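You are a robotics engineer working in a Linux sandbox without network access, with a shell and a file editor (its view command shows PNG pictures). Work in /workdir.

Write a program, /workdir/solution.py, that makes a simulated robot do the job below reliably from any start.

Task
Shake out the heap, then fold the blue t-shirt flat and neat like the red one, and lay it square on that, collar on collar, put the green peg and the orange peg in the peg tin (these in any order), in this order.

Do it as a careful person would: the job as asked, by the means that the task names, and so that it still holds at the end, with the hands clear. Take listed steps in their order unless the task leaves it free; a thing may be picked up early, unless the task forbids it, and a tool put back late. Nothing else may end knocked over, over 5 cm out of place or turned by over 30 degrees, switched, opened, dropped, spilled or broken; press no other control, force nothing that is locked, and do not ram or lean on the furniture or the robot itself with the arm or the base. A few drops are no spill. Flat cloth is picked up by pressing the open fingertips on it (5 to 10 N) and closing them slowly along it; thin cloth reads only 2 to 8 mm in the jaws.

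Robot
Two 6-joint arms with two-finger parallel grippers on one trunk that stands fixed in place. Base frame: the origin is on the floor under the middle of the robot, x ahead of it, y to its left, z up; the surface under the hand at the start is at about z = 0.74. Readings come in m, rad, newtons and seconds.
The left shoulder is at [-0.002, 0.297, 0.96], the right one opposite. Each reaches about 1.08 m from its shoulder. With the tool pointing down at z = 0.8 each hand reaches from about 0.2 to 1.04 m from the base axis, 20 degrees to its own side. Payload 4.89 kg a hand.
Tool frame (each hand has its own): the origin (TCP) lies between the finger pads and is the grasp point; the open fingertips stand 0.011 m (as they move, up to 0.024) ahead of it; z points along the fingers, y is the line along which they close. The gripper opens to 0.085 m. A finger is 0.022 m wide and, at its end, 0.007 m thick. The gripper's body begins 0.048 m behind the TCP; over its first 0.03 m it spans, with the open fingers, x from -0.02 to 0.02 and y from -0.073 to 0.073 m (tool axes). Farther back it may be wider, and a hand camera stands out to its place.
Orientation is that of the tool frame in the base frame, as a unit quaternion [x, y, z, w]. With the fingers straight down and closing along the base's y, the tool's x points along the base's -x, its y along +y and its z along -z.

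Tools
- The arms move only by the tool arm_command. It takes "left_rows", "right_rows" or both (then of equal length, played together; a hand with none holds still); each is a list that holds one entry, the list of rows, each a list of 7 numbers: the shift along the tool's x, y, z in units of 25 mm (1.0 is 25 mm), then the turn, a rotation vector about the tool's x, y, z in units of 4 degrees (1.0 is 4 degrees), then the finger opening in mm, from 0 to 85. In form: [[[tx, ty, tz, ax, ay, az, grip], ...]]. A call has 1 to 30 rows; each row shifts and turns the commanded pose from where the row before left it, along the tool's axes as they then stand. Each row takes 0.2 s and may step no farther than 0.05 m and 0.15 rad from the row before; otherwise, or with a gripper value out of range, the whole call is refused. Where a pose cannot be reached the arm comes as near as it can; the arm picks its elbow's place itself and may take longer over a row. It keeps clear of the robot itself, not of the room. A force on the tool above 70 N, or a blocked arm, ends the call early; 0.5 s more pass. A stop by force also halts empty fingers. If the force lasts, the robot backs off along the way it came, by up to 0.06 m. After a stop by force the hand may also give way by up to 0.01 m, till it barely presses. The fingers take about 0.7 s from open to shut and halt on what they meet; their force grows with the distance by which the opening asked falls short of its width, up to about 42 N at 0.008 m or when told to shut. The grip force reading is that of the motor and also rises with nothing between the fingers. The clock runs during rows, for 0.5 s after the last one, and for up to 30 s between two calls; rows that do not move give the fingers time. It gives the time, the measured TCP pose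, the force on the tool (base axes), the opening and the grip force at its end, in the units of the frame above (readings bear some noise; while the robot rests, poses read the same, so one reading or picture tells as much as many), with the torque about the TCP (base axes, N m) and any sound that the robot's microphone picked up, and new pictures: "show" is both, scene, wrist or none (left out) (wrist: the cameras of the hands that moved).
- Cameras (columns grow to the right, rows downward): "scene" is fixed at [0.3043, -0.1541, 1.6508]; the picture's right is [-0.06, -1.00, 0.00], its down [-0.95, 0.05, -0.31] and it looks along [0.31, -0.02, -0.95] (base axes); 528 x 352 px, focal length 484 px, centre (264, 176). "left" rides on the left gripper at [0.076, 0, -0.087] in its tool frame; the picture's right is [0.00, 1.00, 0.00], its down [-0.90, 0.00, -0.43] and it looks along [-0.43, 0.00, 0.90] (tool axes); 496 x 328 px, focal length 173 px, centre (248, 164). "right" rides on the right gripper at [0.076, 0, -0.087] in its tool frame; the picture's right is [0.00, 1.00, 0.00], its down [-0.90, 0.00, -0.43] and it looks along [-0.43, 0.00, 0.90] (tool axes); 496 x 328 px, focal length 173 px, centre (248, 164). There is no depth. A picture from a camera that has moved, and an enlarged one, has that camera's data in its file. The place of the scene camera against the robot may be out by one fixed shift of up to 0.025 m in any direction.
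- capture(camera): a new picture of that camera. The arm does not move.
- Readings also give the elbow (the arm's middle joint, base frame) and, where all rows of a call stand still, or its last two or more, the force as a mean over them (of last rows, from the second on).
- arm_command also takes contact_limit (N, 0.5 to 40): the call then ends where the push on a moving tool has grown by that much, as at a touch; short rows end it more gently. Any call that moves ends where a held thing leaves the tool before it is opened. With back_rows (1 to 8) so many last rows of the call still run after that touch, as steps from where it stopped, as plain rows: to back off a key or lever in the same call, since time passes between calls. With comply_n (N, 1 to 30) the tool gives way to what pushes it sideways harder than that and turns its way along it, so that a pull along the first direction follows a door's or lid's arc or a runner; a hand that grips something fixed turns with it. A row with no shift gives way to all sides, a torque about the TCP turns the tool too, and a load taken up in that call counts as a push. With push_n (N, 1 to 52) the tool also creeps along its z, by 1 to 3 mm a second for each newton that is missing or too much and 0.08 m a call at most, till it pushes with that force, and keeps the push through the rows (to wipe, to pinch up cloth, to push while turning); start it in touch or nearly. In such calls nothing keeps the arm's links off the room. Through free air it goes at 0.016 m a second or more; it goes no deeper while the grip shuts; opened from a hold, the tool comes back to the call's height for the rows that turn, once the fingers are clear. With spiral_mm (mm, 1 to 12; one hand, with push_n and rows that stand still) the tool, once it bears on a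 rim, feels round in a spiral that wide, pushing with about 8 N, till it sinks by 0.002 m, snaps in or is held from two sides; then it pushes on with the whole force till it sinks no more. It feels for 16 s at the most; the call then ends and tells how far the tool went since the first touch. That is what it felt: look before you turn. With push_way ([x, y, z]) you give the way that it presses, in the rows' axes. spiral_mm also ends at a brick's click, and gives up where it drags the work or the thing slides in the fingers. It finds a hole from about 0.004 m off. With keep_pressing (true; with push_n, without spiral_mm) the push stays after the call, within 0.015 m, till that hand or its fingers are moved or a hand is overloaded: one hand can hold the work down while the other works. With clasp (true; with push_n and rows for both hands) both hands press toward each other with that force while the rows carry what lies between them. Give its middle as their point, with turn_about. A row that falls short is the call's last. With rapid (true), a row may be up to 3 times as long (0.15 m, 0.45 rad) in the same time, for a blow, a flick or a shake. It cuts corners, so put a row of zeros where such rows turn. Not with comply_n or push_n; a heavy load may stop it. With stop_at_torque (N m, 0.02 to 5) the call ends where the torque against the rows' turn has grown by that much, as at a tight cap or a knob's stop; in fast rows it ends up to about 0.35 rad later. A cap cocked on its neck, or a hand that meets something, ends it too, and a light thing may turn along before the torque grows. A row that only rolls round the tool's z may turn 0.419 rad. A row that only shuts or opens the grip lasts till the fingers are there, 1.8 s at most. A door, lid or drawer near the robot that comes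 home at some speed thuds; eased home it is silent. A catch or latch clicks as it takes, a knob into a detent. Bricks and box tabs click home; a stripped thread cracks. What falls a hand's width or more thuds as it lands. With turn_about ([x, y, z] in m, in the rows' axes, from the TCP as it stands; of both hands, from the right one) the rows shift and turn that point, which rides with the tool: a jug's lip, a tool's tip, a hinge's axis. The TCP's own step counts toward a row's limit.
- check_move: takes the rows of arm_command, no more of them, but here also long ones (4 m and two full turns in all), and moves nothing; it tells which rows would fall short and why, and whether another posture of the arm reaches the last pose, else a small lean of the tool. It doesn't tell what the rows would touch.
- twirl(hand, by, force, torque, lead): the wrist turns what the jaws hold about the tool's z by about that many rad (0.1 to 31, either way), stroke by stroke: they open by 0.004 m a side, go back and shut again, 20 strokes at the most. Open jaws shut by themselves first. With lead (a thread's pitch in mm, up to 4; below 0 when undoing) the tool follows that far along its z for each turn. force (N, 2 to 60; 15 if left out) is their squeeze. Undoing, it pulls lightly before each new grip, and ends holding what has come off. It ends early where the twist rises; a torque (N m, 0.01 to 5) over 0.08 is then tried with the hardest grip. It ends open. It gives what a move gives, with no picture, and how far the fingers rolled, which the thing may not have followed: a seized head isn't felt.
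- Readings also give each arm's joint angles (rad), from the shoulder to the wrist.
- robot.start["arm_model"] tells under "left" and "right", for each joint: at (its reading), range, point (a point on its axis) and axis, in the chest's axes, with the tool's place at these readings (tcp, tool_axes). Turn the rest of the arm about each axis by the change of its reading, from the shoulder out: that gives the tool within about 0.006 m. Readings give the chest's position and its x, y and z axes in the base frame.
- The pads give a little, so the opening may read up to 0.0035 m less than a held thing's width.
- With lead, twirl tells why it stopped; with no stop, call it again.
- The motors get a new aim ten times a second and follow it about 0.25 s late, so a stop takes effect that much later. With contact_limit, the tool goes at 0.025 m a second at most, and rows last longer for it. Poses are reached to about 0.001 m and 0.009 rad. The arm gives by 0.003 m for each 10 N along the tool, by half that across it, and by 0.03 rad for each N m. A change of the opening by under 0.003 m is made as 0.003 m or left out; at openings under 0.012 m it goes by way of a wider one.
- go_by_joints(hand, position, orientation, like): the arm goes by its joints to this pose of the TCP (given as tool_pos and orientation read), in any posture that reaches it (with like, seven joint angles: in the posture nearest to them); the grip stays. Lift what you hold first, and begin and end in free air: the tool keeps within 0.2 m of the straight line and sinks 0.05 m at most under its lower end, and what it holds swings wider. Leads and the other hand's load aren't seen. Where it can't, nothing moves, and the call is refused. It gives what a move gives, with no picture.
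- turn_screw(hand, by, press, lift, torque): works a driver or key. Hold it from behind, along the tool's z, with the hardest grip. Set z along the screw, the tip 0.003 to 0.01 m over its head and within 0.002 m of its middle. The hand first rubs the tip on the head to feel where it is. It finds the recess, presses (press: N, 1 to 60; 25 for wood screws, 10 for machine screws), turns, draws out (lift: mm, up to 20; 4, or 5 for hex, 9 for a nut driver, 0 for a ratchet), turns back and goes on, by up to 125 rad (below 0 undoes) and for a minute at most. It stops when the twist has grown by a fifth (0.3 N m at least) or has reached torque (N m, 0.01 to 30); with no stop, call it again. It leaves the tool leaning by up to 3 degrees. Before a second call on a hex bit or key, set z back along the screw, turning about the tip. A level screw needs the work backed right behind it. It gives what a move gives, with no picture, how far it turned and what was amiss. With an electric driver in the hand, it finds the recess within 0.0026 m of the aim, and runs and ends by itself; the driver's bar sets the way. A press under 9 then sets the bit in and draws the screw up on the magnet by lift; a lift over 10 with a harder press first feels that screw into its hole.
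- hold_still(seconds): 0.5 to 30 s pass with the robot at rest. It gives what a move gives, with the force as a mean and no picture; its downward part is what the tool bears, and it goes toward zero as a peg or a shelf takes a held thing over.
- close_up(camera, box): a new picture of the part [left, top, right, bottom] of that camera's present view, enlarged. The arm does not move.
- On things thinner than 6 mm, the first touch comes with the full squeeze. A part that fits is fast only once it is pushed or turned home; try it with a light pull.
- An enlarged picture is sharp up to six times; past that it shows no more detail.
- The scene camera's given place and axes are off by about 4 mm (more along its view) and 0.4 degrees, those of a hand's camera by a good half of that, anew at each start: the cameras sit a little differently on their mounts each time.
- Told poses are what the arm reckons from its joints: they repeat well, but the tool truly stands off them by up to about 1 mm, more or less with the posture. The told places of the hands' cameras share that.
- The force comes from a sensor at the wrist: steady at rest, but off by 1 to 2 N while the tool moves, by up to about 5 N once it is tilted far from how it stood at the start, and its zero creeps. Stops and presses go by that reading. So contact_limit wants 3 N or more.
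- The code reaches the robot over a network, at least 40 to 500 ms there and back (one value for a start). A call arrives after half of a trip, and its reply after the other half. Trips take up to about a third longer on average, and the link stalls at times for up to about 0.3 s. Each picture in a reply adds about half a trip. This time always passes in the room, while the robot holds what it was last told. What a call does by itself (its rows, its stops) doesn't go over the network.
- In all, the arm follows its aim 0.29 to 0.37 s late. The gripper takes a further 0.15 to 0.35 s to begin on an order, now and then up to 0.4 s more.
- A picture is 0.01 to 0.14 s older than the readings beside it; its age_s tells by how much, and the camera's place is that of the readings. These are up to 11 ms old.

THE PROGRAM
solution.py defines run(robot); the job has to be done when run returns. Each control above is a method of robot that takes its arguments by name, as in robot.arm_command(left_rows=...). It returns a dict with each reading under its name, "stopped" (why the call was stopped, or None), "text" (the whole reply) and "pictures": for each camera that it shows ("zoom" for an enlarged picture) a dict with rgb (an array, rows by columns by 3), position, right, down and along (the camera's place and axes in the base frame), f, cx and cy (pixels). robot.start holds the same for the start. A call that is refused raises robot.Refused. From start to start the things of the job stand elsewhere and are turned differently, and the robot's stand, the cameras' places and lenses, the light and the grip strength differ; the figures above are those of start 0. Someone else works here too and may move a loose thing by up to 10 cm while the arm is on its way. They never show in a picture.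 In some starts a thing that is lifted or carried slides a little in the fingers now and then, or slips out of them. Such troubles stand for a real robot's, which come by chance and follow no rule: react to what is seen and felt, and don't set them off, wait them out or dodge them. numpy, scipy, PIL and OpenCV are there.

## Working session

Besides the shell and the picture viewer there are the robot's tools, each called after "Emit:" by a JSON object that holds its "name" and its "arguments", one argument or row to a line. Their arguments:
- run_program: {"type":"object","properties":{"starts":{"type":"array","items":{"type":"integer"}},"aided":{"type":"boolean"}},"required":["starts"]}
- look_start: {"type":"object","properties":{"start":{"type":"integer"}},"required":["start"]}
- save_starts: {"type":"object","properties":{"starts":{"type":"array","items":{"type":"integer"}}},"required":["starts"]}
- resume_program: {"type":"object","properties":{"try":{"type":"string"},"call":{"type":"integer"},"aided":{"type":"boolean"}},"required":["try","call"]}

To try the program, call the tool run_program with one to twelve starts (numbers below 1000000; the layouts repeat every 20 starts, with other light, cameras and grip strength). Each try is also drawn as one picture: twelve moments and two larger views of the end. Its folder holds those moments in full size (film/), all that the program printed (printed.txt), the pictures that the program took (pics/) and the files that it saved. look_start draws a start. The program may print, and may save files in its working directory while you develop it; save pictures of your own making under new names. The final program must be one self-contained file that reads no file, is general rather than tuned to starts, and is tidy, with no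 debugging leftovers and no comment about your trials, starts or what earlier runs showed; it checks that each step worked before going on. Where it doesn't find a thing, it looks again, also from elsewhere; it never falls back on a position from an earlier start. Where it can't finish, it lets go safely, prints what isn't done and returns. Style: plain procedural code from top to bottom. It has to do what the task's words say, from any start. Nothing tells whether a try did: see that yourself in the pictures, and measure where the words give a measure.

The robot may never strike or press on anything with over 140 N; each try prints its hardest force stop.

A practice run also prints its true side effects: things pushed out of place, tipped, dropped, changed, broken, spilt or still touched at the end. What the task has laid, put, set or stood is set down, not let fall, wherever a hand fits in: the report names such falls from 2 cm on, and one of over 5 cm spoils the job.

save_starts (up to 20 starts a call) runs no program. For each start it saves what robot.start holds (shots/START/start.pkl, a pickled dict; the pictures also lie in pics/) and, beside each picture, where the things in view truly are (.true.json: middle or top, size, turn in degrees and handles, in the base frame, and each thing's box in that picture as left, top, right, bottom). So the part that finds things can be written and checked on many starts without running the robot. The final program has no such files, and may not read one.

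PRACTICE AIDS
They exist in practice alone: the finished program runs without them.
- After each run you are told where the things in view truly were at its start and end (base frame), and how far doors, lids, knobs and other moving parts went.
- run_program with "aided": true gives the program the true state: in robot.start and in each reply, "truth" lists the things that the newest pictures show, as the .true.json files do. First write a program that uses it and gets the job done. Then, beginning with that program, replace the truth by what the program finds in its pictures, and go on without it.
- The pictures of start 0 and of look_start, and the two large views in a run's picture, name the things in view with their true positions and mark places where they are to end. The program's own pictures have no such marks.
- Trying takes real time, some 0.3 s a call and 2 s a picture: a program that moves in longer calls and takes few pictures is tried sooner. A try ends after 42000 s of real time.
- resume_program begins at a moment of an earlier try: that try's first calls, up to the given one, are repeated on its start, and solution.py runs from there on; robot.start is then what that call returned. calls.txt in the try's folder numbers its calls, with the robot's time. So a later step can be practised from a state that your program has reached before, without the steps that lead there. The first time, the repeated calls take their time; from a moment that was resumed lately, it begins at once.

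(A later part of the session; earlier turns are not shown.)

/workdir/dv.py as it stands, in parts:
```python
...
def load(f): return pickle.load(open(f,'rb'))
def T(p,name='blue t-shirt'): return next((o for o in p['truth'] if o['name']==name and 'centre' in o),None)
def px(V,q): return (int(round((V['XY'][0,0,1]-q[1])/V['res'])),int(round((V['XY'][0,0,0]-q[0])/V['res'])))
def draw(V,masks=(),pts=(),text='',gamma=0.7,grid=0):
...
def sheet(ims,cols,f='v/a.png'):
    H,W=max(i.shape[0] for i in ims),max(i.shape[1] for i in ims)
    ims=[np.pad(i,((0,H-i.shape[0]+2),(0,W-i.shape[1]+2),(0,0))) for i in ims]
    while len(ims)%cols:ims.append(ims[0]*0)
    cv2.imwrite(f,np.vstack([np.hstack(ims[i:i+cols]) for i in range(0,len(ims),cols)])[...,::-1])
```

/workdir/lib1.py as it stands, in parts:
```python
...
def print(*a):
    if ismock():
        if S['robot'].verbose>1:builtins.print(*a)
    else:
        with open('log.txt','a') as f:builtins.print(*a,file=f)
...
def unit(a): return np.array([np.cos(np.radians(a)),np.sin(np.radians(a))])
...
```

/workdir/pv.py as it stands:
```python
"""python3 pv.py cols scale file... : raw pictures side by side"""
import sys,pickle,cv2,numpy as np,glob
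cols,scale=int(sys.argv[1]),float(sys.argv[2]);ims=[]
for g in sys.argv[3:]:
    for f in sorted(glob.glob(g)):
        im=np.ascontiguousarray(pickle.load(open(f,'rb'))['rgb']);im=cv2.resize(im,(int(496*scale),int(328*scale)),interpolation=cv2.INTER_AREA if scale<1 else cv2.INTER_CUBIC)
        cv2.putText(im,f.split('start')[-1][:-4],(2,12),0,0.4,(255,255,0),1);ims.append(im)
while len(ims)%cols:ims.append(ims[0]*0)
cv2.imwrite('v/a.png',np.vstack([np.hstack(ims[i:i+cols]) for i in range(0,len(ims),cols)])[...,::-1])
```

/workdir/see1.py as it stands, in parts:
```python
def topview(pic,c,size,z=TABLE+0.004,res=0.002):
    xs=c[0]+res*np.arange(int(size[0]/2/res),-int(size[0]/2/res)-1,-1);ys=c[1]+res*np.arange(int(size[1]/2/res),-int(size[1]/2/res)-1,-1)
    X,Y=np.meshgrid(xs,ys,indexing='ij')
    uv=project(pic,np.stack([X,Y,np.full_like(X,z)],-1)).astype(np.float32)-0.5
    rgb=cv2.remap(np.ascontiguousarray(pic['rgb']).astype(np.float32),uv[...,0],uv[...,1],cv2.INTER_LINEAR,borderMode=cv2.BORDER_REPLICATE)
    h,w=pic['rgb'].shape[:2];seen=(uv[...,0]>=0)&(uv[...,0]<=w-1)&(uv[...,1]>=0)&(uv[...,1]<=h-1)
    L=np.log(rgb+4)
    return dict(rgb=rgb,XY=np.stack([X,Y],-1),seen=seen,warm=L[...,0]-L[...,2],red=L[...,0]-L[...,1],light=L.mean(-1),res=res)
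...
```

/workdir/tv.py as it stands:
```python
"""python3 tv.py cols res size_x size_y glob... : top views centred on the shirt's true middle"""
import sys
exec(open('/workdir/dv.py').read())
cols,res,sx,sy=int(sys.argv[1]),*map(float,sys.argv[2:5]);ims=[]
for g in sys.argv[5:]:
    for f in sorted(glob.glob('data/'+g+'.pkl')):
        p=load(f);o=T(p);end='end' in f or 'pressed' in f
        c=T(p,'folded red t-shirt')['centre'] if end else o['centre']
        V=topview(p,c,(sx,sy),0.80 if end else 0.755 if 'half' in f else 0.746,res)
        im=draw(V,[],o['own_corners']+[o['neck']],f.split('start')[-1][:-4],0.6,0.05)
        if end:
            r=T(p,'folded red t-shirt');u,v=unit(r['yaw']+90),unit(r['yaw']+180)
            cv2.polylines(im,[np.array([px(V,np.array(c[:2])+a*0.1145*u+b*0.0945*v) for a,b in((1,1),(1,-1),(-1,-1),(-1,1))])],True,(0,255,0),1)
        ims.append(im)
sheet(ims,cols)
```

View /workdir/v/b.png

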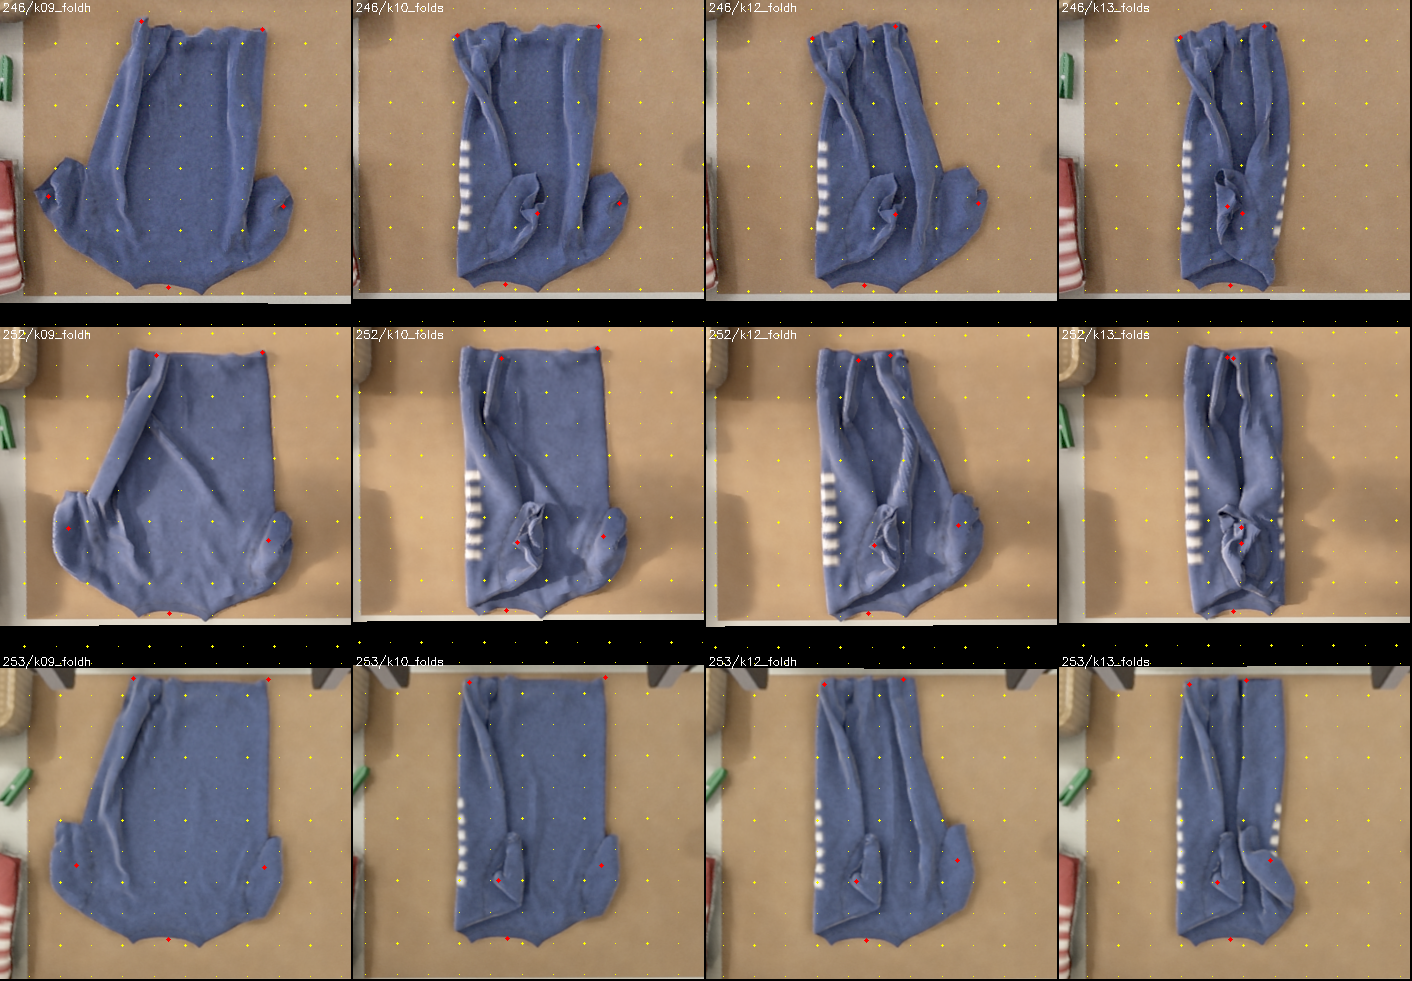

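View /workdir/v/a.png

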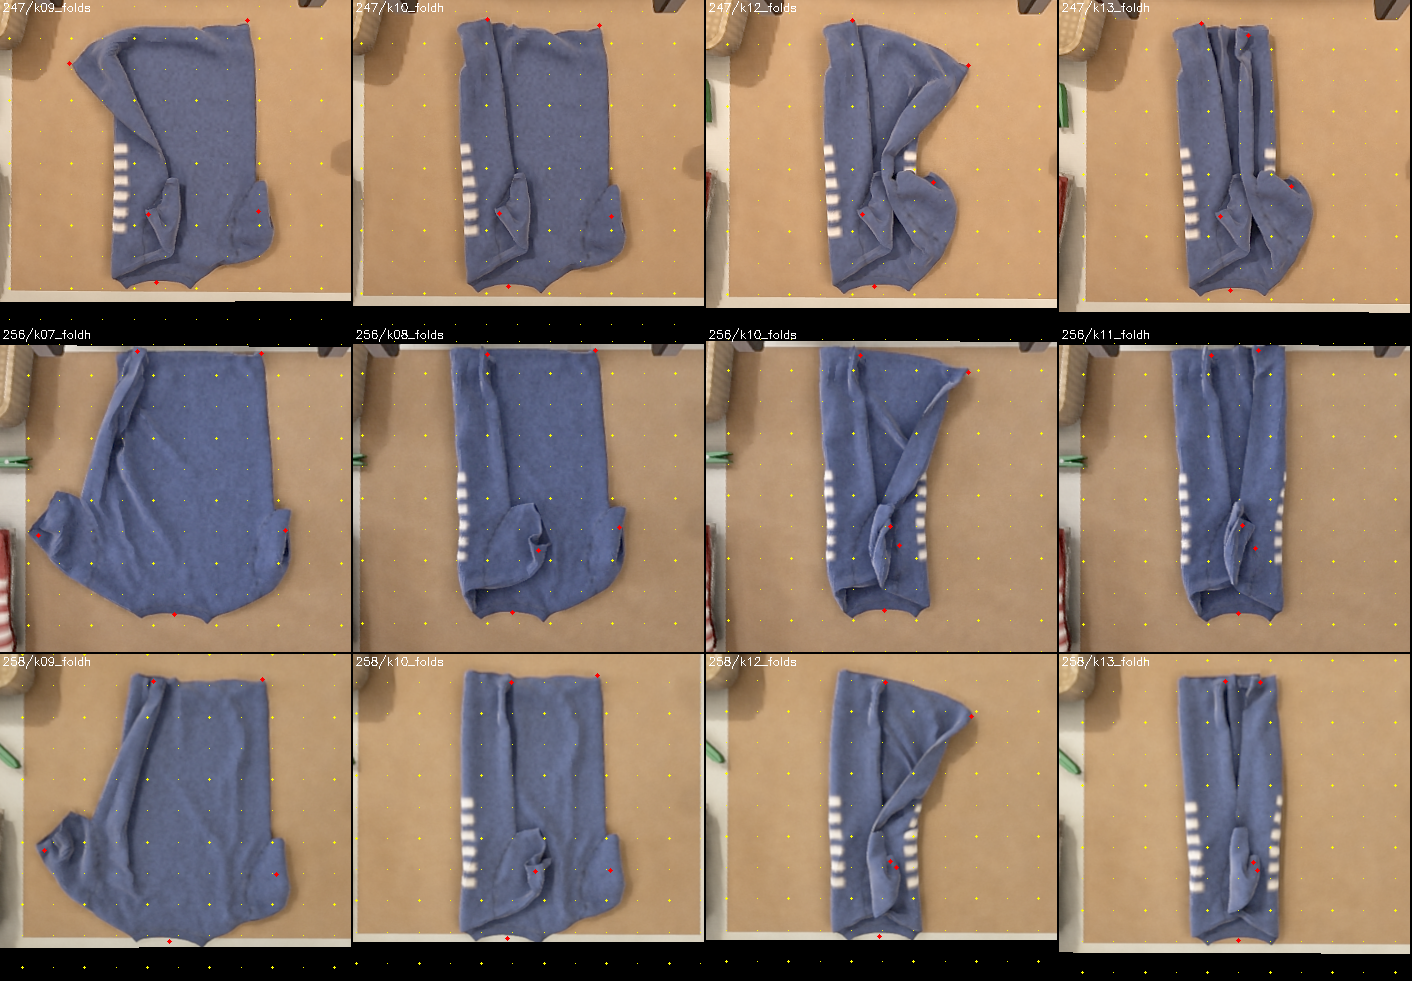

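```bash
cd /workdir; python3 tv.py 5 0.001 0.32 0.30 '009*/k*_half'; cp v/a.png v/b.png;  python3 tv.py 5 0.001 0.32 0.30 '009*/k*_end' '009*/k*_pressed'
```

```text
(no output)
```

View /workdir/v/b.png

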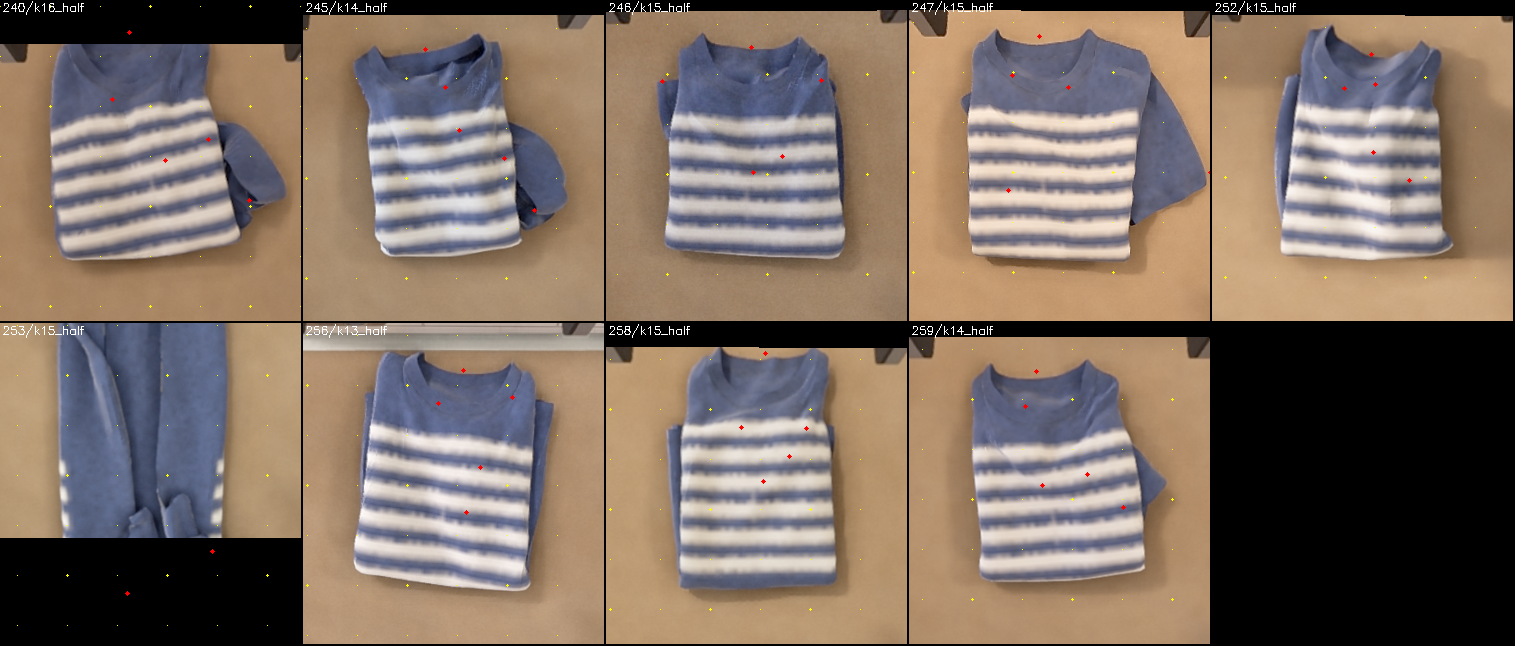

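View /workdir/v/a.png

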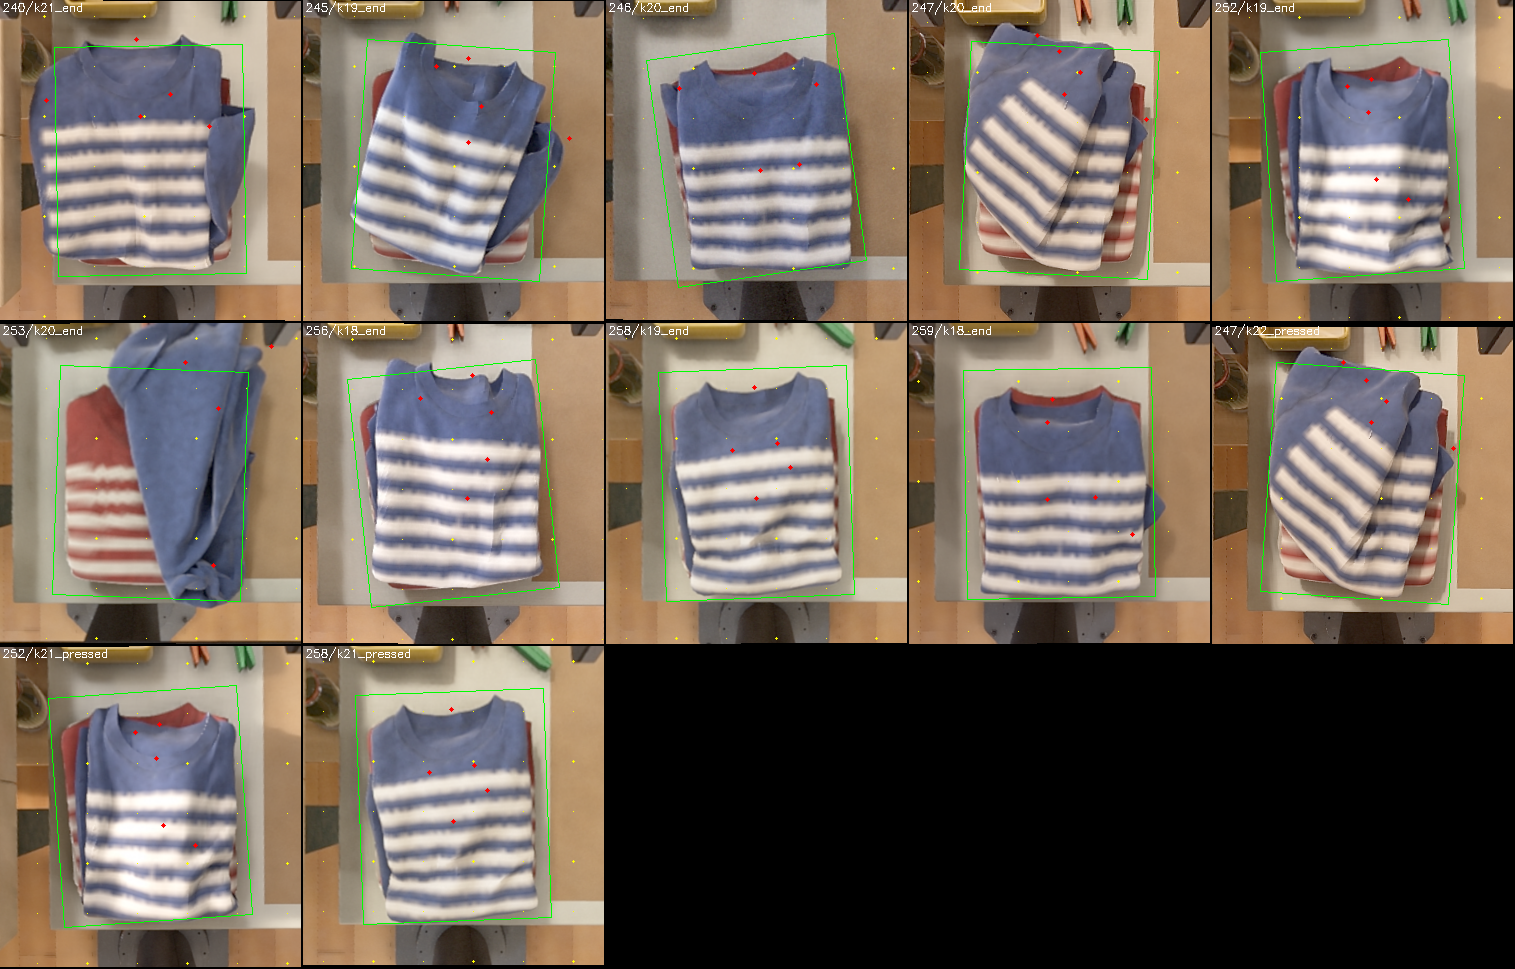

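```bash
cd /workdir; python3 pv.py 3 0.9 'data/009_start2[45][26789]/k*_oend.pkl' 'data/009_start25[28]/k*_opressed.pkl' 'data/009_start258/k*_ohalf.pkl'; cp v/a.png v/b.png; cat dv.py; cat > e.py <<'E'
exec(open('/workdir/dv.py').read())
ims=[]
for f in sorted(glob.glob('data/009*/k*_pile.pkl'))[:10]:
    p=load(f);r=T(p,'folded red t-shirt');c=r['centre']
    V=topview(p,c,(0.3,0.3),0.775,0.001);im=draw(V,[],[c],f.split('start')[-1][:-4],0.6,0.05)
    u,v=unit(r['yaw']+90),unit(r['yaw']+180)
    cv2.polylines(im,[np.array([px(V,np.array(c[:2])+a*0.1145*u+b*0.0945*v) for a,b in((1,1),(1,-1),(-1,-1),(-1,1))])],True,(0,255,0),1)
    ims.append(im)
print(r);print(T(p,'folded cream t-shirt'));print([o['name'] for o in p['truth']])
sheet(ims,5)
E
python3 e.py
```

```text
import pickle,glob,numpy as np,cv2,builtins
exec(open('lib1.py').read()+open('see1.py').read());print=builtins.print
def load(f): return pickle.load(open(f,'rb'))
def T(p,name='blue t-shirt'): return next((o for o in p['truth'] if o['name']==name and 'centre' in o),None)
def px(V,q): return (int(round((V['XY'][0,0,1]-q[1])/V['res'])),int(round((V['XY'][0,0,0]-q[0])/V['res'])))
def draw(V,masks=(),pts=(),text='',gamma=0.7,grid=0):
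    im=np.ascontiguousarray(np.clip(255*(V['rgb']/255)**gamma,0,255).astype(np.uint8));im[~V['seen']]=0
    if grid:
        for x in np.arange(0,1,grid):
            for y in np.arange(-1,1,grid):cv2.circle(im,px(V,(x,y)),1 if round(x*100)%10==0 and round(y*100)%10==0 else 0,(255,255,0),-1)
    for m,c in zip(masks,[(0,255,0),(255,0,255),(0,255,255)]):
        cv2.drawContours(im,cv2.findContours(m.astype(np.uint8),cv2.RETR_LIST,cv2.CHAIN_APPROX_NONE)[0],-1,c,1)
    for q in pts:cv2.circle(im,px(V,q),2,(255,0,0),-1)
    for i,t in enumerate(text.split('\n')):cv2.putText(im,t,(2,11+12*i),0,0.38,(255,255,255),1)
    return im
def sheet(ims,cols,f='v/a.png'):
    H,W=max(i.shape[0] for i in ims),max(i.shape[1] for i in ims)
    ims=[np.pad(i,((0,H-i.shape[0]+2),(0,W-i.shape[1]+2),(0,0))) for i in ims]
    while len(ims)%cols:ims.append(ims[0]*0)
    cv2.imwrite(f,np.vstack([np.hstack(ims[i:i+cols]) for i in range(0,len(ims),cols)])[...,::-1])
{'name': 'folded red t-shirt', 'centre': [0.462, -0.071, 0.771], 'size': [0.189, 0.229, 0.021], 'yaw': -95.0, 'tilt': 0, 'foot_top_z': [0.761, 0.782]}
{'name': 'folded cream t-shirt', 'centre': [0.472, -0.073, 0.75], 'size': [0.189, 0.229, 0.021], 'yaw': -98.0, 'tilt': 0, 'foot_top_z': [0.738, 0.762]}
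['blue t-shirt', 'green peg', 'orange peg', 'folded red t-shirt', 'folded cream t-shirt', 'peg tin', 'spice mill leaflet', 'blue rag', 'wicker basket', 'bean jug']
```

View /workdir/v/b.png

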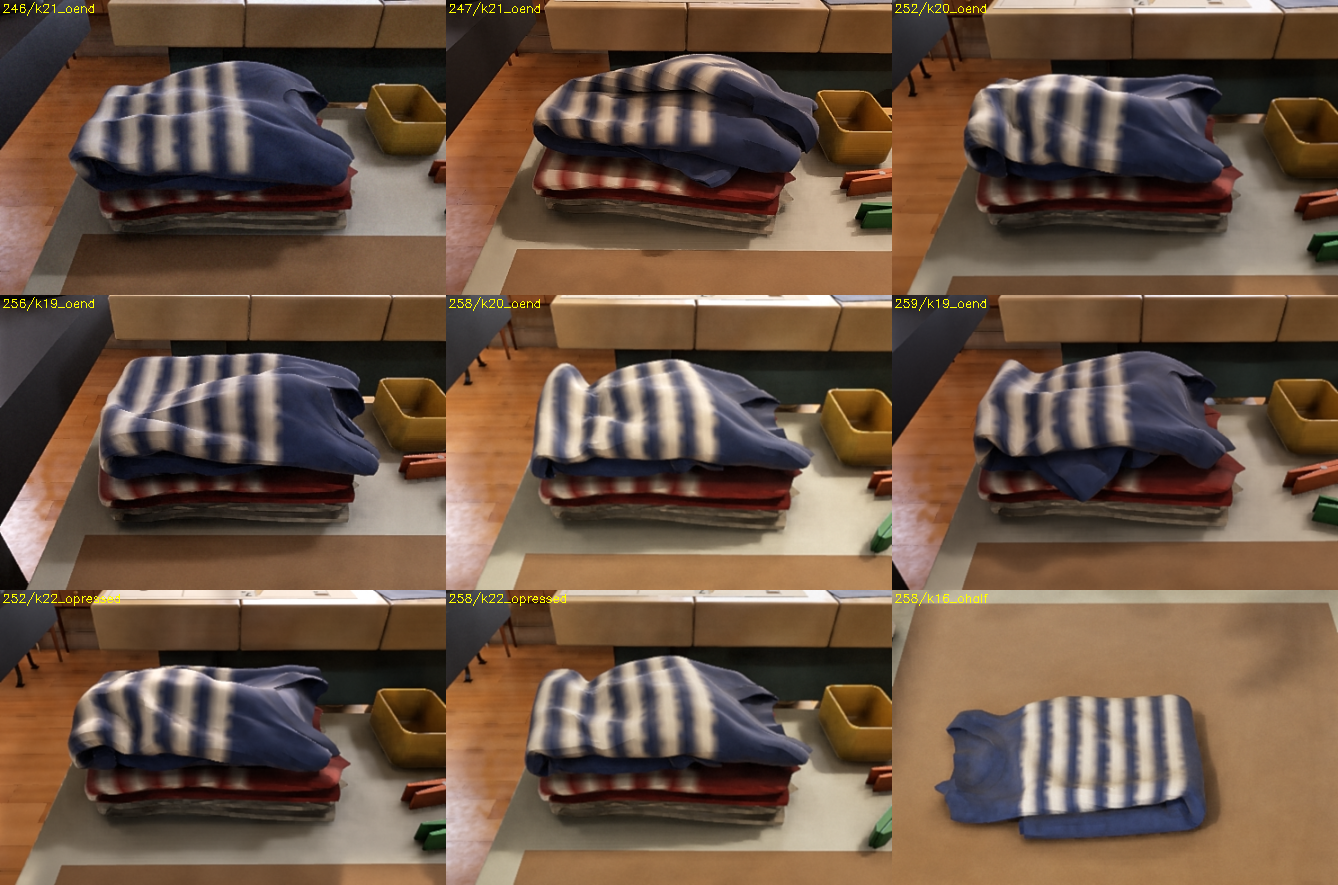

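View /workdir/v/a.png

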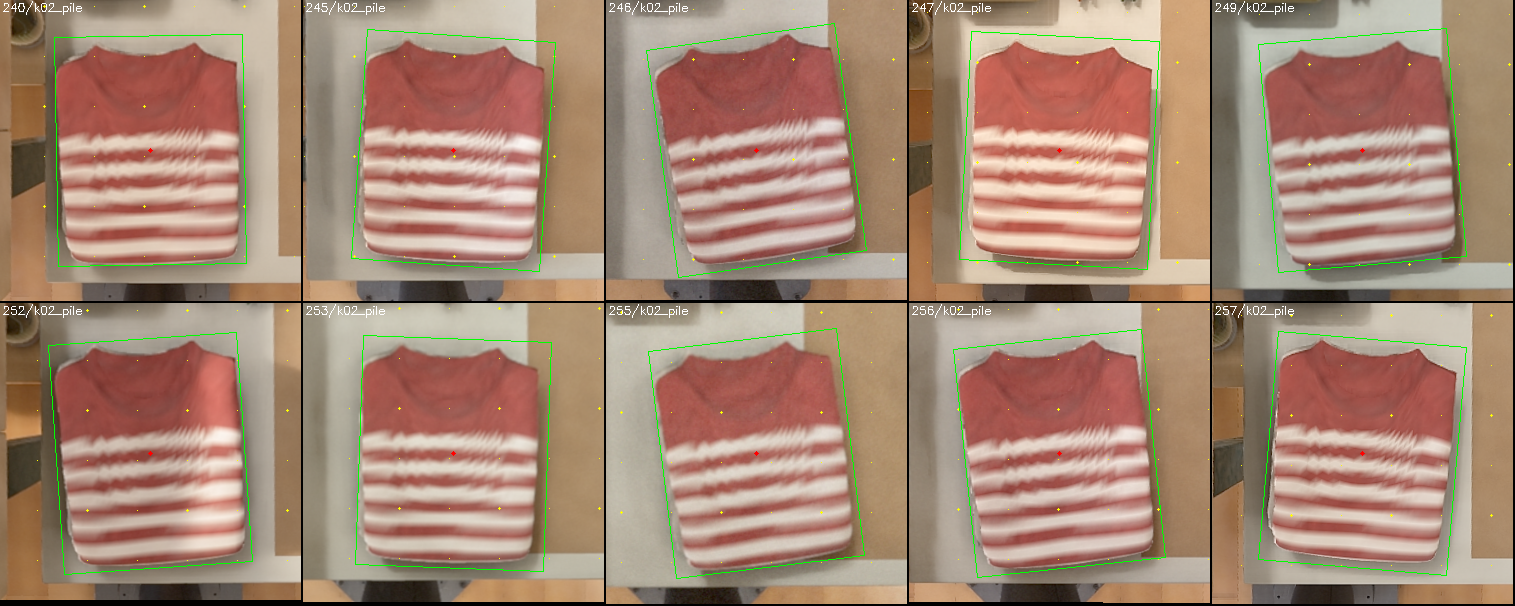

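```bash
cd /workdir; for s in 246 252 256 258 259; do echo == $s; grep -v '^[0-9]' data/009_start$s/log.txt | cut -c1-420 | grep -v "^{'lo"; done; cat data/009_start258/log.txt | grep '^[0-9]' | cut -c1-150
```

```text
== 246
-1 ('O', 'S1', 'h', 'h', 0.085, 1, 'x', 'C2')
    lay1 [ 0.669 -0.144  0.675 -0.435  0.421 -0.511  0.421 -0.116] neck [0.521, -0.283, 0.746] 0.63 0.78
    lay2 [ 0.722 -0.146  0.733 -0.423  0.441 -0.477  0.402 -0.152] neck [0.322, -0.289, 0.745] 0.88 0.787
    lay3 [ 0.724 -0.146  0.723 -0.432  0.438 -0.465  0.415 -0.079] neck [0.309, -0.289, 0.742] 0.88 0.769
    foldh [ 0.735 -0.237  0.722 -0.432  0.438 -0.465  0.454 -0.089] neck [0.309, -0.281, 0.742] 0.79 0.774
    folds [ 0.707 -0.207  0.722 -0.432  0.438 -0.465  0.422 -0.334] neck [0.308, -0.284, 0.742] 0.62 0.778
    foldh [ 0.705 -0.202  0.723 -0.335  0.441 -0.467  0.423 -0.334] neck [0.309, -0.285, 0.742] 0.56 0.779
    folds [ 0.705 -0.202  0.722 -0.337  0.435 -0.278  0.423 -0.301] neck [0.308, -0.282, 0.742] 0.45 0.781
strip [[ 0.04   0.09   0.14   0.19   0.24   0.29   0.34   0.39 ]
 [-0.064 -0.074 -0.08  -0.086 -0.088 -0.088 -0.082 -0.072]
 [ 0.086  0.086  0.08   0.084  0.082  0.074  0.082  0.096]] -0.008500000000000008 0.42349999999999993
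    half [ 0.693 -0.195  0.694 -0.354  0.602 -0.286  0.618 -0.315] neck [0.727, -0.284, 0.742] 0.25 0.782
bundle [ 0.516 -0.287] 0.22799999999999998 0.17999999999999997 0.19399999999999998
    {'name': 'blue t-shirt', 'centre': [0.667, -0.292, 0.93], 'corners': [[0.625, -0.226, 0.887], [0.624, -0.346, 0.826], [0.717, -0.366, 0.854], [0.711, -0.22, 0.829]], 'top_z': 1.031, 'own_corners': [[0.672, -0.237, 0.809], [0.663, -0.351, 0.841], [0.646, -0.288, 0.925], [0.667, -0.319, 0.932]], 'lies_open': 0.11, 'neck': [0.693, -0.29, 0.825]}
    {'name': 'blue t-shirt', 'centre': [0.394, 0.027, 0.798], 'corners': [[0.299, 0.104, 0.796], [0.306, -0.054, 0.81], [0.498, -0.048, 0.793], [0.484, 0.137, 0.79]], 'top_z': 0.823, 'own_corners': [[0.48, 0.114, 0.783], [0.484, -0.023, 0.794], [0.398, 0.033, 0.793], [0.404, -0.006, 0.798]], 'lies_open': 0.24, 'neck': [0.495, 0.039, 0.785]}
== 252
-1 ('T', 'S1', 'h', 'h', 0.08, 0, 'x', 'C1')
    lay1 [ 0.726 -0.2    0.71  -0.501  0.471 -0.551  0.48  -0.164] neck [0.58, -0.345, 0.746] 0.6 0.788
    lay2 [ 0.769 -0.191  0.762 -0.483  0.468 -0.528  0.457 -0.162] neck [0.351, -0.333, 0.742] 0.91 0.773
    lay3 [ 0.765 -0.178  0.765 -0.489  0.468 -0.489  0.459 -0.161] neck [0.348, -0.34, 0.742] 0.89 0.778
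    foldh [ 0.766 -0.311  0.77  -0.481  0.47  -0.49   0.489 -0.17 ] neck [0.353, -0.331, 0.742] 0.79 0.776
    folds [ 0.754 -0.328  0.77  -0.481  0.47  -0.491  0.46  -0.354] neck [0.351, -0.335, 0.743] 0.65 0.778
    foldh [ 0.76  -0.328  0.767 -0.379  0.495 -0.489  0.463 -0.354] neck [0.355, -0.345, 0.742] 0.55 0.777
    folds [ 0.76  -0.329  0.759 -0.34   0.488 -0.352  0.462 -0.352] neck [0.354, -0.34, 0.743] 0.43 0.79
strip [[ 0.04   0.09   0.14   0.19   0.24   0.29   0.34   0.39 ]
 [-0.081 -0.082 -0.081 -0.083 -0.082 -0.083 -0.082 -0.078]
 [ 0.069  0.074  0.075  0.075  0.076  0.075  0.076  0.073]] -0.005852406566373492 0.4344682048123306
    half [ 0.689 -0.319  0.693 -0.35   0.597 -0.384  0.625 -0.348] neck [0.723, -0.346, 0.742] 0.23 0.793
bundle [ 0.518 -0.337] 0.24032601426942068 0.1699151383969571 0.18310485507919666
    {'name': 'blue t-shirt', 'centre': [0.682, -0.343, 0.943], 'corners': [[0.66, -0.26, 0.996], [0.66, -0.41, 0.999], [0.728, -0.43, 0.864], [0.733, -0.302, 0.862]], 'top_z': 1.033, 'own_corners': [[0.684, -0.335, 0.839], [0.697, -0.343, 0.859], [0.675, -0.378, 0.965], [0.69, -0.348, 0.947]], 'lies_open': 0.1, 'neck': [0.722, -0.359, 0.842]}
    {'name': 'blue t-shirt', 'centre': [0.434, 0.03, 0.799], 'corners': [[0.348, 0.103, 0.794], [0.361, -0.049, 0.802], [0.536, -0.048, 0.792], [0.536, 0.109, 0.796]], 'top_z': 0.829, 'own_corners': [[0.531, 0.052, 0.794], [0.505, 0.031, 0.805], [0.418, -0.009, 0.791], [0.438, 0.023, 0.803]], 'lies_open': 0.22, 'neck': [0.538, 0.028, 0.787]}
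    {'name': 'blue t-shirt', 'centre': [0.434, 0.03, 0.798], 'corners': [[0.345, 0.105, 0.791], [0.358, -0.05, 0.792], [0.537, -0.047, 0.793], [0.536, 0.109, 0.796]], 'top_z': 0.827, 'own_corners': [[0.531, 0.052, 0.794], [0.505, 0.031, 0.805], [0.418, -0.008, 0.791], [0.438, 0.024, 0.802]], 'lies_open': 0.22, 'neck': [0.539, 0.028, 0.787]}
== 256
-1 ('T', 'S0', 'h', 's', 0.09, 0, 'x', 'C3')
    lay1 [ 0.629 -0.195  0.617 -0.497  0.353 -0.548  0.377 -0.161] neck [0.487, -0.347, 0.746] 0.59 0.783
    lay2 [ 0.731 -0.186  0.728 -0.48   0.45  -0.512  0.408 -0.112] neck [0.313, -0.34, 0.742] 0.92 0.77
    foldh [ 0.739 -0.274  0.736 -0.473  0.453 -0.511  0.444 -0.116] neck [0.318, -0.334, 0.742] 0.84 0.772
    folds [ 0.73  -0.3    0.737 -0.473  0.453 -0.511  0.417 -0.381] neck [0.317, -0.34, 0.742] 0.67 0.78
    folds [ 0.725 -0.31   0.697 -0.484  0.45  -0.358  0.42  -0.372] neck [0.317, -0.349, 0.742] 0.48 0.787
    foldh [ 0.731 -0.305  0.739 -0.381  0.459 -0.355  0.422 -0.376] neck [0.317, -0.349, 0.742] 0.48 0.785
strip [[ 0.04   0.09   0.14   0.19   0.24   0.29   0.34   0.39 ]
 [-0.081 -0.08  -0.08  -0.083 -0.088 -0.089 -0.092 -0.091]
 [ 0.075  0.083  0.082  0.084  0.082  0.087  0.09   0.091]] -0.008007272550358666 0.4328716416809372
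   SHORT left 0.021 []
   SHORT right 0.02 []
    half [ 0.682 -0.331  0.688 -0.405  0.573 -0.359  0.618 -0.373] neck [0.715, -0.356, 0.742] 0.27 0.781
bundle [ 0.496 -0.338] 0.24135677201742 0.18192523234415106 0.20679432529845737
    {'name': 'blue t-shirt', 'centre': [0.652, -0.339, 0.913], 'corners': [[0.61, -0.404, 0.99], [0.692, -0.419, 0.813], [0.708, -0.282, 0.814], [0.632, -0.253, 0.975]], 'top_z': 1.02, 'own_corners': [[0.668, -0.315, 0.812], [0.641, -0.372, 0.805], [0.642, -0.351, 0.934], [0.657, -0.369, 0.895]], 'lies_open': 0.11, 'neck': [0.71, -0.361, 0.81]}
    {'name': 'blue t-shirt', 'centre': [0.356, -0.006, 0.801], 'corners': [[0.268, 0.075, 0.805], [0.267, -0.089, 0.793], [0.464, -0.082, 0.784], [0.477, 0.059, 0.802]], 'top_z': 0.831, 'own_corners': [[0.441, 0.032, 0.785], [0.427, -0.039, 0.795], [0.341, -0.015, 0.794], [0.38, -0.035, 0.814]], 'lies_open': 0.24, 'neck': [0.464, -0.02, 0.789]}
== 258
-1 ('O', 'S1', 'h', 's', 0.08, 0, 'y', 'C1')
    lay1 [ 0.716 -0.202  0.719 -0.498  0.463 -0.561  0.462 -0.168] neck [0.567, -0.339, 0.747] 0.63 0.777
    lay2 [ 0.765 -0.185  0.766 -0.48   0.467 -0.528  0.424 -0.213] neck [0.349, -0.334, 0.742] 0.88 0.78
    lay3 [ 0.762 -0.19   0.757 -0.492  0.446 -0.506  0.444 -0.122] neck [0.339, -0.338, 0.742] 0.92 0.771
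    foldh [ 0.757 -0.309  0.76  -0.485  0.449 -0.506  0.486 -0.135] neck [0.341, -0.335, 0.742] 0.8 0.771
    folds [ 0.75  -0.347  0.76  -0.485  0.449 -0.506  0.447 -0.386] neck [0.339, -0.341, 0.742] 0.67 0.771
    folds [ 0.746 -0.354  0.692 -0.492  0.46  -0.363  0.45  -0.372] neck [0.34, -0.345, 0.742] 0.47 0.791
    foldh [ 0.766 -0.328  0.764 -0.384  0.477 -0.373  0.464 -0.379] neck [0.351, -0.35, 0.742] 0.44 0.792
strip [[ 0.04   0.09   0.14   0.19   0.24   0.29   0.34   0.39 ]
 [-0.075 -0.075 -0.075 -0.076 -0.08  -0.079 -0.075 -0.071]
 [ 0.067  0.067  0.07   0.074  0.076  0.082  0.087  0.089]] 0.005225194014408032 0.4397848839044427
    half [ 0.682 -0.331  0.681 -0.396  0.628 -0.353  0.653 -0.379] neck [0.756, -0.355, 0.742] 0.27 0.782
bundle [ 0.52  -0.344] 0.24667987676004013 0.16233689124002962 0.1770799167545245
    {'name': 'blue t-shirt', 'centre': [0.68, -0.345, 0.935], 'corners': [[0.655, -0.284, 0.945], [0.652, -0.416, 0.996], [0.741, -0.394, 0.823], [0.732, -0.275, 0.84]], 'top_z': 1.033, 'own_corners': [[0.676, -0.323, 0.868], [0.682, -0.363, 0.86], [0.66, -0.344, 0.927], [0.691, -0.378, 0.91]], 'lies_open': 0.09, 'neck': [0.702, -0.339, 0.819]}
    {'name': 'blue t-shirt', 'centre': [0.434, 0.018, 0.798], 'corners': [[0.342, 0.086, 0.792], [0.353, -0.063, 0.796], [0.559, -0.051, 0.789], [0.537, 0.105, 0.782]], 'top_z': 0.825, 'own_corners': [[0.488, 0.044, 0.796], [0.495, -0.001, 0.791], [0.44, 0.02, 0.792], [0.471, -0.014, 0.808]], 'lies_open': 0.24, 'neck': [0.551, 0.022, 0.783]}
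    {'name': 'blue t-shirt', 'centre': [0.434, 0.018, 0.798], 'corners': [[0.34, 0.085, 0.789], [0.349, -0.062, 0.795], [0.559, -0.051, 0.788], [0.537, 0.106, 0.782]], 'top_z': 0.825, 'own_corners': [[0.489, 0.044, 0.796], [0.496, -0.001, 0.791], [0.44, 0.02, 0.792], [0.471, -0.014, 0.808]], 'lies_open': 0.25, 'neck': [0.552, 0.022, 0.783]}
== 259
    lay1 [ 0.687 -0.535  0.66  -0.255  0.416 -0.202  0.419 -0.603] neck [0.501, -0.434, 0.742] 0.67 0.778
    side [ 0.657 -0.227  0.379 -0.254  0.433 -0.465  0.571 -0.523] neck [0.53, -0.423, 0.742] 0.62 0.784
    lay2 [ 0.694 -0.232  0.671 -0.529  0.486 -0.594  0.416 -0.185] neck [0.346, -0.413, 0.742] 0.83 0.772
    foldh [ 0.744 -0.359  0.674 -0.519  0.489 -0.595  0.482 -0.192] neck [0.353, -0.404, 0.742] 0.74 0.78
    folds [ 0.751 -0.357  0.675 -0.52   0.489 -0.595  0.468 -0.449] neck [0.353, -0.409, 0.742] 0.61 0.782
    foldh [ 0.754 -0.36   0.653 -0.443  0.514 -0.585  0.47  -0.449] neck [0.353, -0.41, 0.742] 0.5 0.788
    folds [ 0.754 -0.36   0.649 -0.45   0.488 -0.378  0.471 -0.436] neck [0.353, -0.402, 0.742] 0.41 0.787
strip [[ 0.04   0.09   0.14   0.19   0.24   0.29   0.34   0.39 ]
 [-0.072 -0.079 -0.083 -0.085 -0.086 -0.087 -0.104 -0.04 ]
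 [ 0.084  0.083  0.08   0.075  0.073  0.071  0.068  0.062]] -0.009464133289592018 0.419810258142026
    half [ 0.693 -0.353  0.592 -0.451  0.614 -0.37   0.625 -0.415] neck [0.728, -0.364, 0.742] 0.23 0.789
bundle [ 0.519 -0.395] 0.22673320700700997 0.1710806483157226 0.20053195439953475
    {'name': 'blue t-shirt', 'centre': [0.684, -0.384, 0.947], 'corners': [[0.654, -0.312, 0.993], [0.668, -0.478, 0.941], [0.752, -0.438, 0.868], [0.74, -0.322, 0.854]], 'top_z': 1.035, 'own_corners': [[0.675, -0.372, 0.843], [0.679, -0.439, 0.973], [0.678, -0.375, 0.94], [0.699, -0.409, 0.95]], 'lies_open': 0.1, 'neck': [0.721, -0.377, 0.841]}
    {'name': 'blue t-shirt', 'centre': [0.378, -0.045, 0.799], 'corners': [[0.293, 0.035, 0.798], [0.299, -0.118, 0.791], [0.482, -0.111, 0.796], [0.484, 0.038, 0.793]], 'top_z': 0.824, 'own_corners': [[0.459, -0.029, 0.783], [0.347, -0.114, 0.794], [0.382, -0.029, 0.793], [0.384, -0.077, 0.805]], 'lies_open': 0.22, 'neck': [0.482, -0.034, 0.783]}
1 look t=1.9 r:[ 0.559 -0.37   1.211] F[0 0 0] o=85.3 l:[0.5   0.349 1.099] F[ 0  0 -1] o=85.3  
3 look t=6.2 r:[0.551 0.035 1.035] F[0 0 0] o=85.3 l:[0.5   0.45  1.101] F[0 0 0] o=85.3  
5 look t=10.6 r:[ 0.665 -0.404  1.04 ] F[0 0 0] o=85.3 l:[0.541 0.026 1.   ] F[ 1  1 -1] o=40.0  
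7 approach t=16.5 l:[ 0.549 -0.285  0.772] F[ 1  1 -1] o=40.0 r:[ 0.64  -0.456  0.771] F[0 0 1] o=40.0  
8 pinch t=26.1 l:[ 0.549 -0.289  0.768] F[0 2 7] o=8.8 r:[ 0.64  -0.454  0.767] F[0 1 7] o=6.8  
9 lift t=29.6 l:[ 0.641 -0.154  1.125] F[ 0  0 -2] o=8.0 r:[ 0.639 -0.557  1.126] F[-1  0 -1] o=4.0  
10 shake t=32.0 l:[ 0.642 -0.154  1.123] F[ 0  0 -1] o=8.0 r:[ 0.639 -0.557  1.125] F[-1  2  0] o=4.0  
11 lay1 t=36.7 l:[ 0.471 -0.15   0.787] F[ 1 -1 -2] o=8.0 r:[ 0.469 -0.56   0.787] F[-1  2  0] o=4.0  
12 release t=40.0 l:[ 0.47  -0.129  0.867] F[ 0  1 -1] o=30.0 r:[ 0.469 -0.58   0.867] F[0 0 0] o=30.0  
13 look t=47.3 r:[ 0.652 -0.377  1.15 ] F[0 0 1] o=85.3 l:[0.59  0.124 0.969] F[ 1  3 -3] o=36.0  
15 approach t=52.1 l:[ 0.696 -0.217  0.769] F[1 0 0] o=36.0 r:[ 0.702 -0.481  0.77 ] F[0 0 1] o=36.0  
16 pinch t=60.1 l:[ 0.696 -0.218  0.768] F[0 2 8] o=3.2 r:[ 0.702 -0.48   0.767] F[-1  0  6] o=5.6  
17 lift t=64.5 l:[ 0.369 -0.204  1.234] F[ 0  1 -2] o=3.2 r:[ 0.369 -0.46   1.235] F[0 0 0] o=3.2  
18 shake t=67.0 l:[ 0.37  -0.204  1.233] F[ 1  1 -2] o=3.2 r:[ 0.369 -0.46   1.235] F[0 0 0] o=3.2  
19 lay2 t=71.1 l:[ 0.742 -0.203  0.775] F[0 0 0] o=3.2 r:[ 0.742 -0.46   0.775] F[-1  0  1] o=3.2  
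20 release t=74.2 l:[ 0.752 -0.203  0.855] F[ 0  1 -1] o=30.4 r:[ 0.752 -0.46   0.855] F[0 0 0] o=30.0  
21 look t=78.7 r:[ 0.652 -0.376  1.151] F[0 1 0] o=85.3 l:[0.589 0.124 0.971] F[ 1  2 -3] o=36.4  
24 approach t=84.7 l:[ 0.394 -0.213  0.772] F[ 1  1 -1] o=36.4 r:[ 0.392 -0.448  0.769] F[0 0 0] o=36.0  
25 pinch t=93.5 l:[ 0.395 -0.215  0.767] F[1 0 8] o=5.6 r:[ 0.392 -0.447  0.766] F[0 0 7] o=3.6  
26 lift t=97.0 l:[ 0.711 -0.212  1.206] F[ 0  2 -2] o=3.2 r:[ 0.712 -0.446  1.207] F[0 0 0] o=3.6  
27 shake t=99.5 l:[ 0.712 -0.213  1.203] F[ 1  2 -2] o=3.2 r:[ 0.713 -0.447  1.204] F[0 0 0] o=3.6  
28 lay3 t=104.2 l:[ 0.391 -0.211  0.776] F[ 1  0 -2] o=3.2 r:[ 0.39  -0.45   0.777] F[0 0 0] o=3.6  
29 release t=107.6 l:[ 0.39  -0.211  0.856] F[ 0  1 -2] o=30.0 r:[ 0.389 -0.45   0.858] F[0 0 0] o=29.6  
30 look t=111.4 r:[ 0.65  -0.375  1.15 ] F[0 0 1] o=85.3 l:[0.591 0.124 0.972] F[ 0  2 -3] o=36.4  
33 approach t=115.5 r:[ 0.737 -0.206  0.769] F[0 0 1] o=36.4  
34 pinch t=124.3 r:[ 0.738 -0.206  0.766] F[ 0 -2  7] o=5.2  
35 arc t=126.5 r:[ 0.734 -0.326  0.771] F[-1  0  2] o=3.6  
36 release t=129.5 r:[ 0.735 -0.356  0.84 ] F[0 0 0] o=30.4  
37 look t=131.9 r:[ 0.651 -0.376  1.15 ] F[0 0 0] o=84.8 l:[0.591 0.124 0.97 ] F[ 1  3 -3] o=36.4  
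39 approach t=135.9 r:[ 0.488 -0.147  0.77 ] F[-1  0  1] o=36.0  
40 pinch t=139.1 r:[ 0.489 -0.147  0.766] F[-1 -1  8] o=3.2  
41 arc t=141.9 r:[ 0.446 -0.393  0.772] F[0 0 2] o=3.2  
42 release t=144.9 r:[ 0.446 -0.423  0.842] F[0 0 0] o=30.0  
43 look t=147.6 r:[ 0.651 -0.375  1.151] F[0 0 1] o=84.8 l:[0.59  0.125 0.97 ] F[ 1  3 -3] o=36.4  
46 approach t=151.7 r:[ 0.489 -0.498  0.768] F[0 0 1] o=36.4  
47 pinch t=160.5 r:[ 0.49  -0.498  0.766] F[1 1 7] o=6.8  
48 arc t=162.7 r:[ 0.49  -0.329  0.771] F[ 0 -1  2] o=6.8  
49 release t=165.6 r:[ 0.49  -0.3    0.841] F[0 0 0] o=30.0  
50 look t=168.2 r:[ 0.652 -0.374  1.15 ] F[0 0 0] o=85.3 l:[0.59  0.125 0.97 ] F[ 0  3 -3] o=36.4  
52 approach t=171.8 r:[ 0.667 -0.474  0.769] F[0 0 2] o=36.4  
53 pinch t=175.5 r:[ 0.668 -0.474  0.768] F[-1  1  7] o=2.7  
54 arc t=177.8 r:[ 0.741 -0.365  0.771] F[0 0 2] o=2.4  
55 release t=180.6 r:[ 0.741 -0.335  0.841] F[1 0 0] o=30.0  
56 look t=183.0 r:[ 0.649 -0.376  1.15 ] F[0 0 0] o=85.3 l:[0.59  0.124 0.97 ] F[ 1  3 -3] o=36.4  
59 approach t=187.5 l:[ 0.381 -0.269  0.776] F[ 0  1 -1] o=36.4 r:[ 0.369 -0.41   0.773] F[0 0 1] o=36.4  
60 pinch t=192.5 l:[ 0.379 -0.274  0.769] F[ 2 -1  8] o=2.4 r:[ 0.369 -0.409  0.768] F[0 1 7] o=2.7  
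61 drag t=194.3 l:[ 0.303 -0.273  0.804] F[ 0  0 -3] o=2.4 r:[ 0.294 -0.409  0.806] F[0 0 0] o=2.4  
62 half t=197.9 l:[ 0.705 -0.268  0.783] F[ 0  1 -1] o=2.4 r:[ 0.71  -0.411  0.785] F[0 0 2] o=2.4  
63 release t=201.2 l:[ 0.719 -0.267  0.853] F[ 0  1 -3] o=30.4 r:[ 0.725 -0.411  0.855] F[0 0 0] o=30.4  
64 look t=204.1 r:[ 0.66  -0.342  0.974] F[0 0 1] o=85.3 l:[0.601 0.124 0.97 ] F[ 0  3 -3] o=36.4  
67 approach t=209.2 l:[ 0.551 -0.279  0.782] F[ 0  1 -1] o=44.4 r:[ 0.552 -0.403  0.781] F[0 0 1] o=44.4  
68 pinch t=214.8 l:[ 0.551 -0.286  0.773] F[0 1 7] o=7.6 r:[ 0.552 -0.402  0.773] F[0 1 8] o=8.0  
69 lift t=217.2 l:[ 0.671 -0.288  1.026] F[ 1  2 -2] o=7.2 r:[ 0.669 -0.4    1.03 ] F[0 0 0] o=7.6  
70 place t=222.8 l:[0.36  0.073 0.818] F[2 1 1] o=7.2 r:[ 0.364 -0.04   0.818] F[2 0 4] o=7.6  
71 release t=226.2 l:[0.36  0.072 0.887] F[ 0  1 -2] o=30.4 r:[ 0.365 -0.04   0.887] F[1 0 0] o=30.4  
72 look t=230.2 r:[0.515 0.02  1.015] F[1 0 1] o=85.3 l:[0.553 0.45  1.101] F[0 0 0] o=36.4  
74  t=235.0 r:[ 0.454 -0.28   0.841] F[-1  1  0] o=85.3  
76  t=240.1 r:[0.368 0.067 0.835] F[0 0 0] o=0.0  
77 press t=242.5 r:[0.368 0.068 0.813] F[-2 -3 20] o=0.0  
78  t=244.0 r:[0.368 0.066 0.913] F[0 0 0] o=0.0  
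79  t=245.9 r:[ 0.371 -0.033  0.835] F[0 0 1] o=0.0  
80 press t=248.3 r:[ 0.371 -0.032  0.814] F[-1 -1 14] o=0.0  
81  t=249.7 r:[ 0.372 -0.033  0.915] F[0 0 0] o=0.0  
82 look t=251.5 r:[0.515 0.019 1.014] F[0 0 1] o=85.3 l:[0.555 0.45  1.101] F[0 0 0] o=36.4  
84  t=256.3 r:[ 0.454 -0.279  0.84 ] F[-1  1  0] o=85.3  
```

```bash
cd /workdir; python3 pv.py 3 1.0 'data/009_start24[67]/k*_olay[23].pkl' 'data/009_start25[28]/k*_olay[23].pkl' 'data/009_start256/k*_olay2.pkl'; cp v/a.png v/b.png; cat > e.py <<'E'
exec(open('/workdir/dv.py').read())
ims=[]
for f in sorted(glob.glob('data/009_start2[45][236789]/k*_lay[23].pkl')):
    if '257' in f or '249' in f:continue
    p=load(f);o=T(p);c=np.array(o['neck'][:2])+[0.1,0]
    V=topview(p,c,(0.24,0.5),0.748,0.001);V['rgb']=V['rgb']*1.5;ims.append(draw(V,[],o['own_corners'],f.split('start')[-1][:-4],0.8,0.05))
sheet(ims,3)
E
python3 e.py
```

```text
(no output)
```

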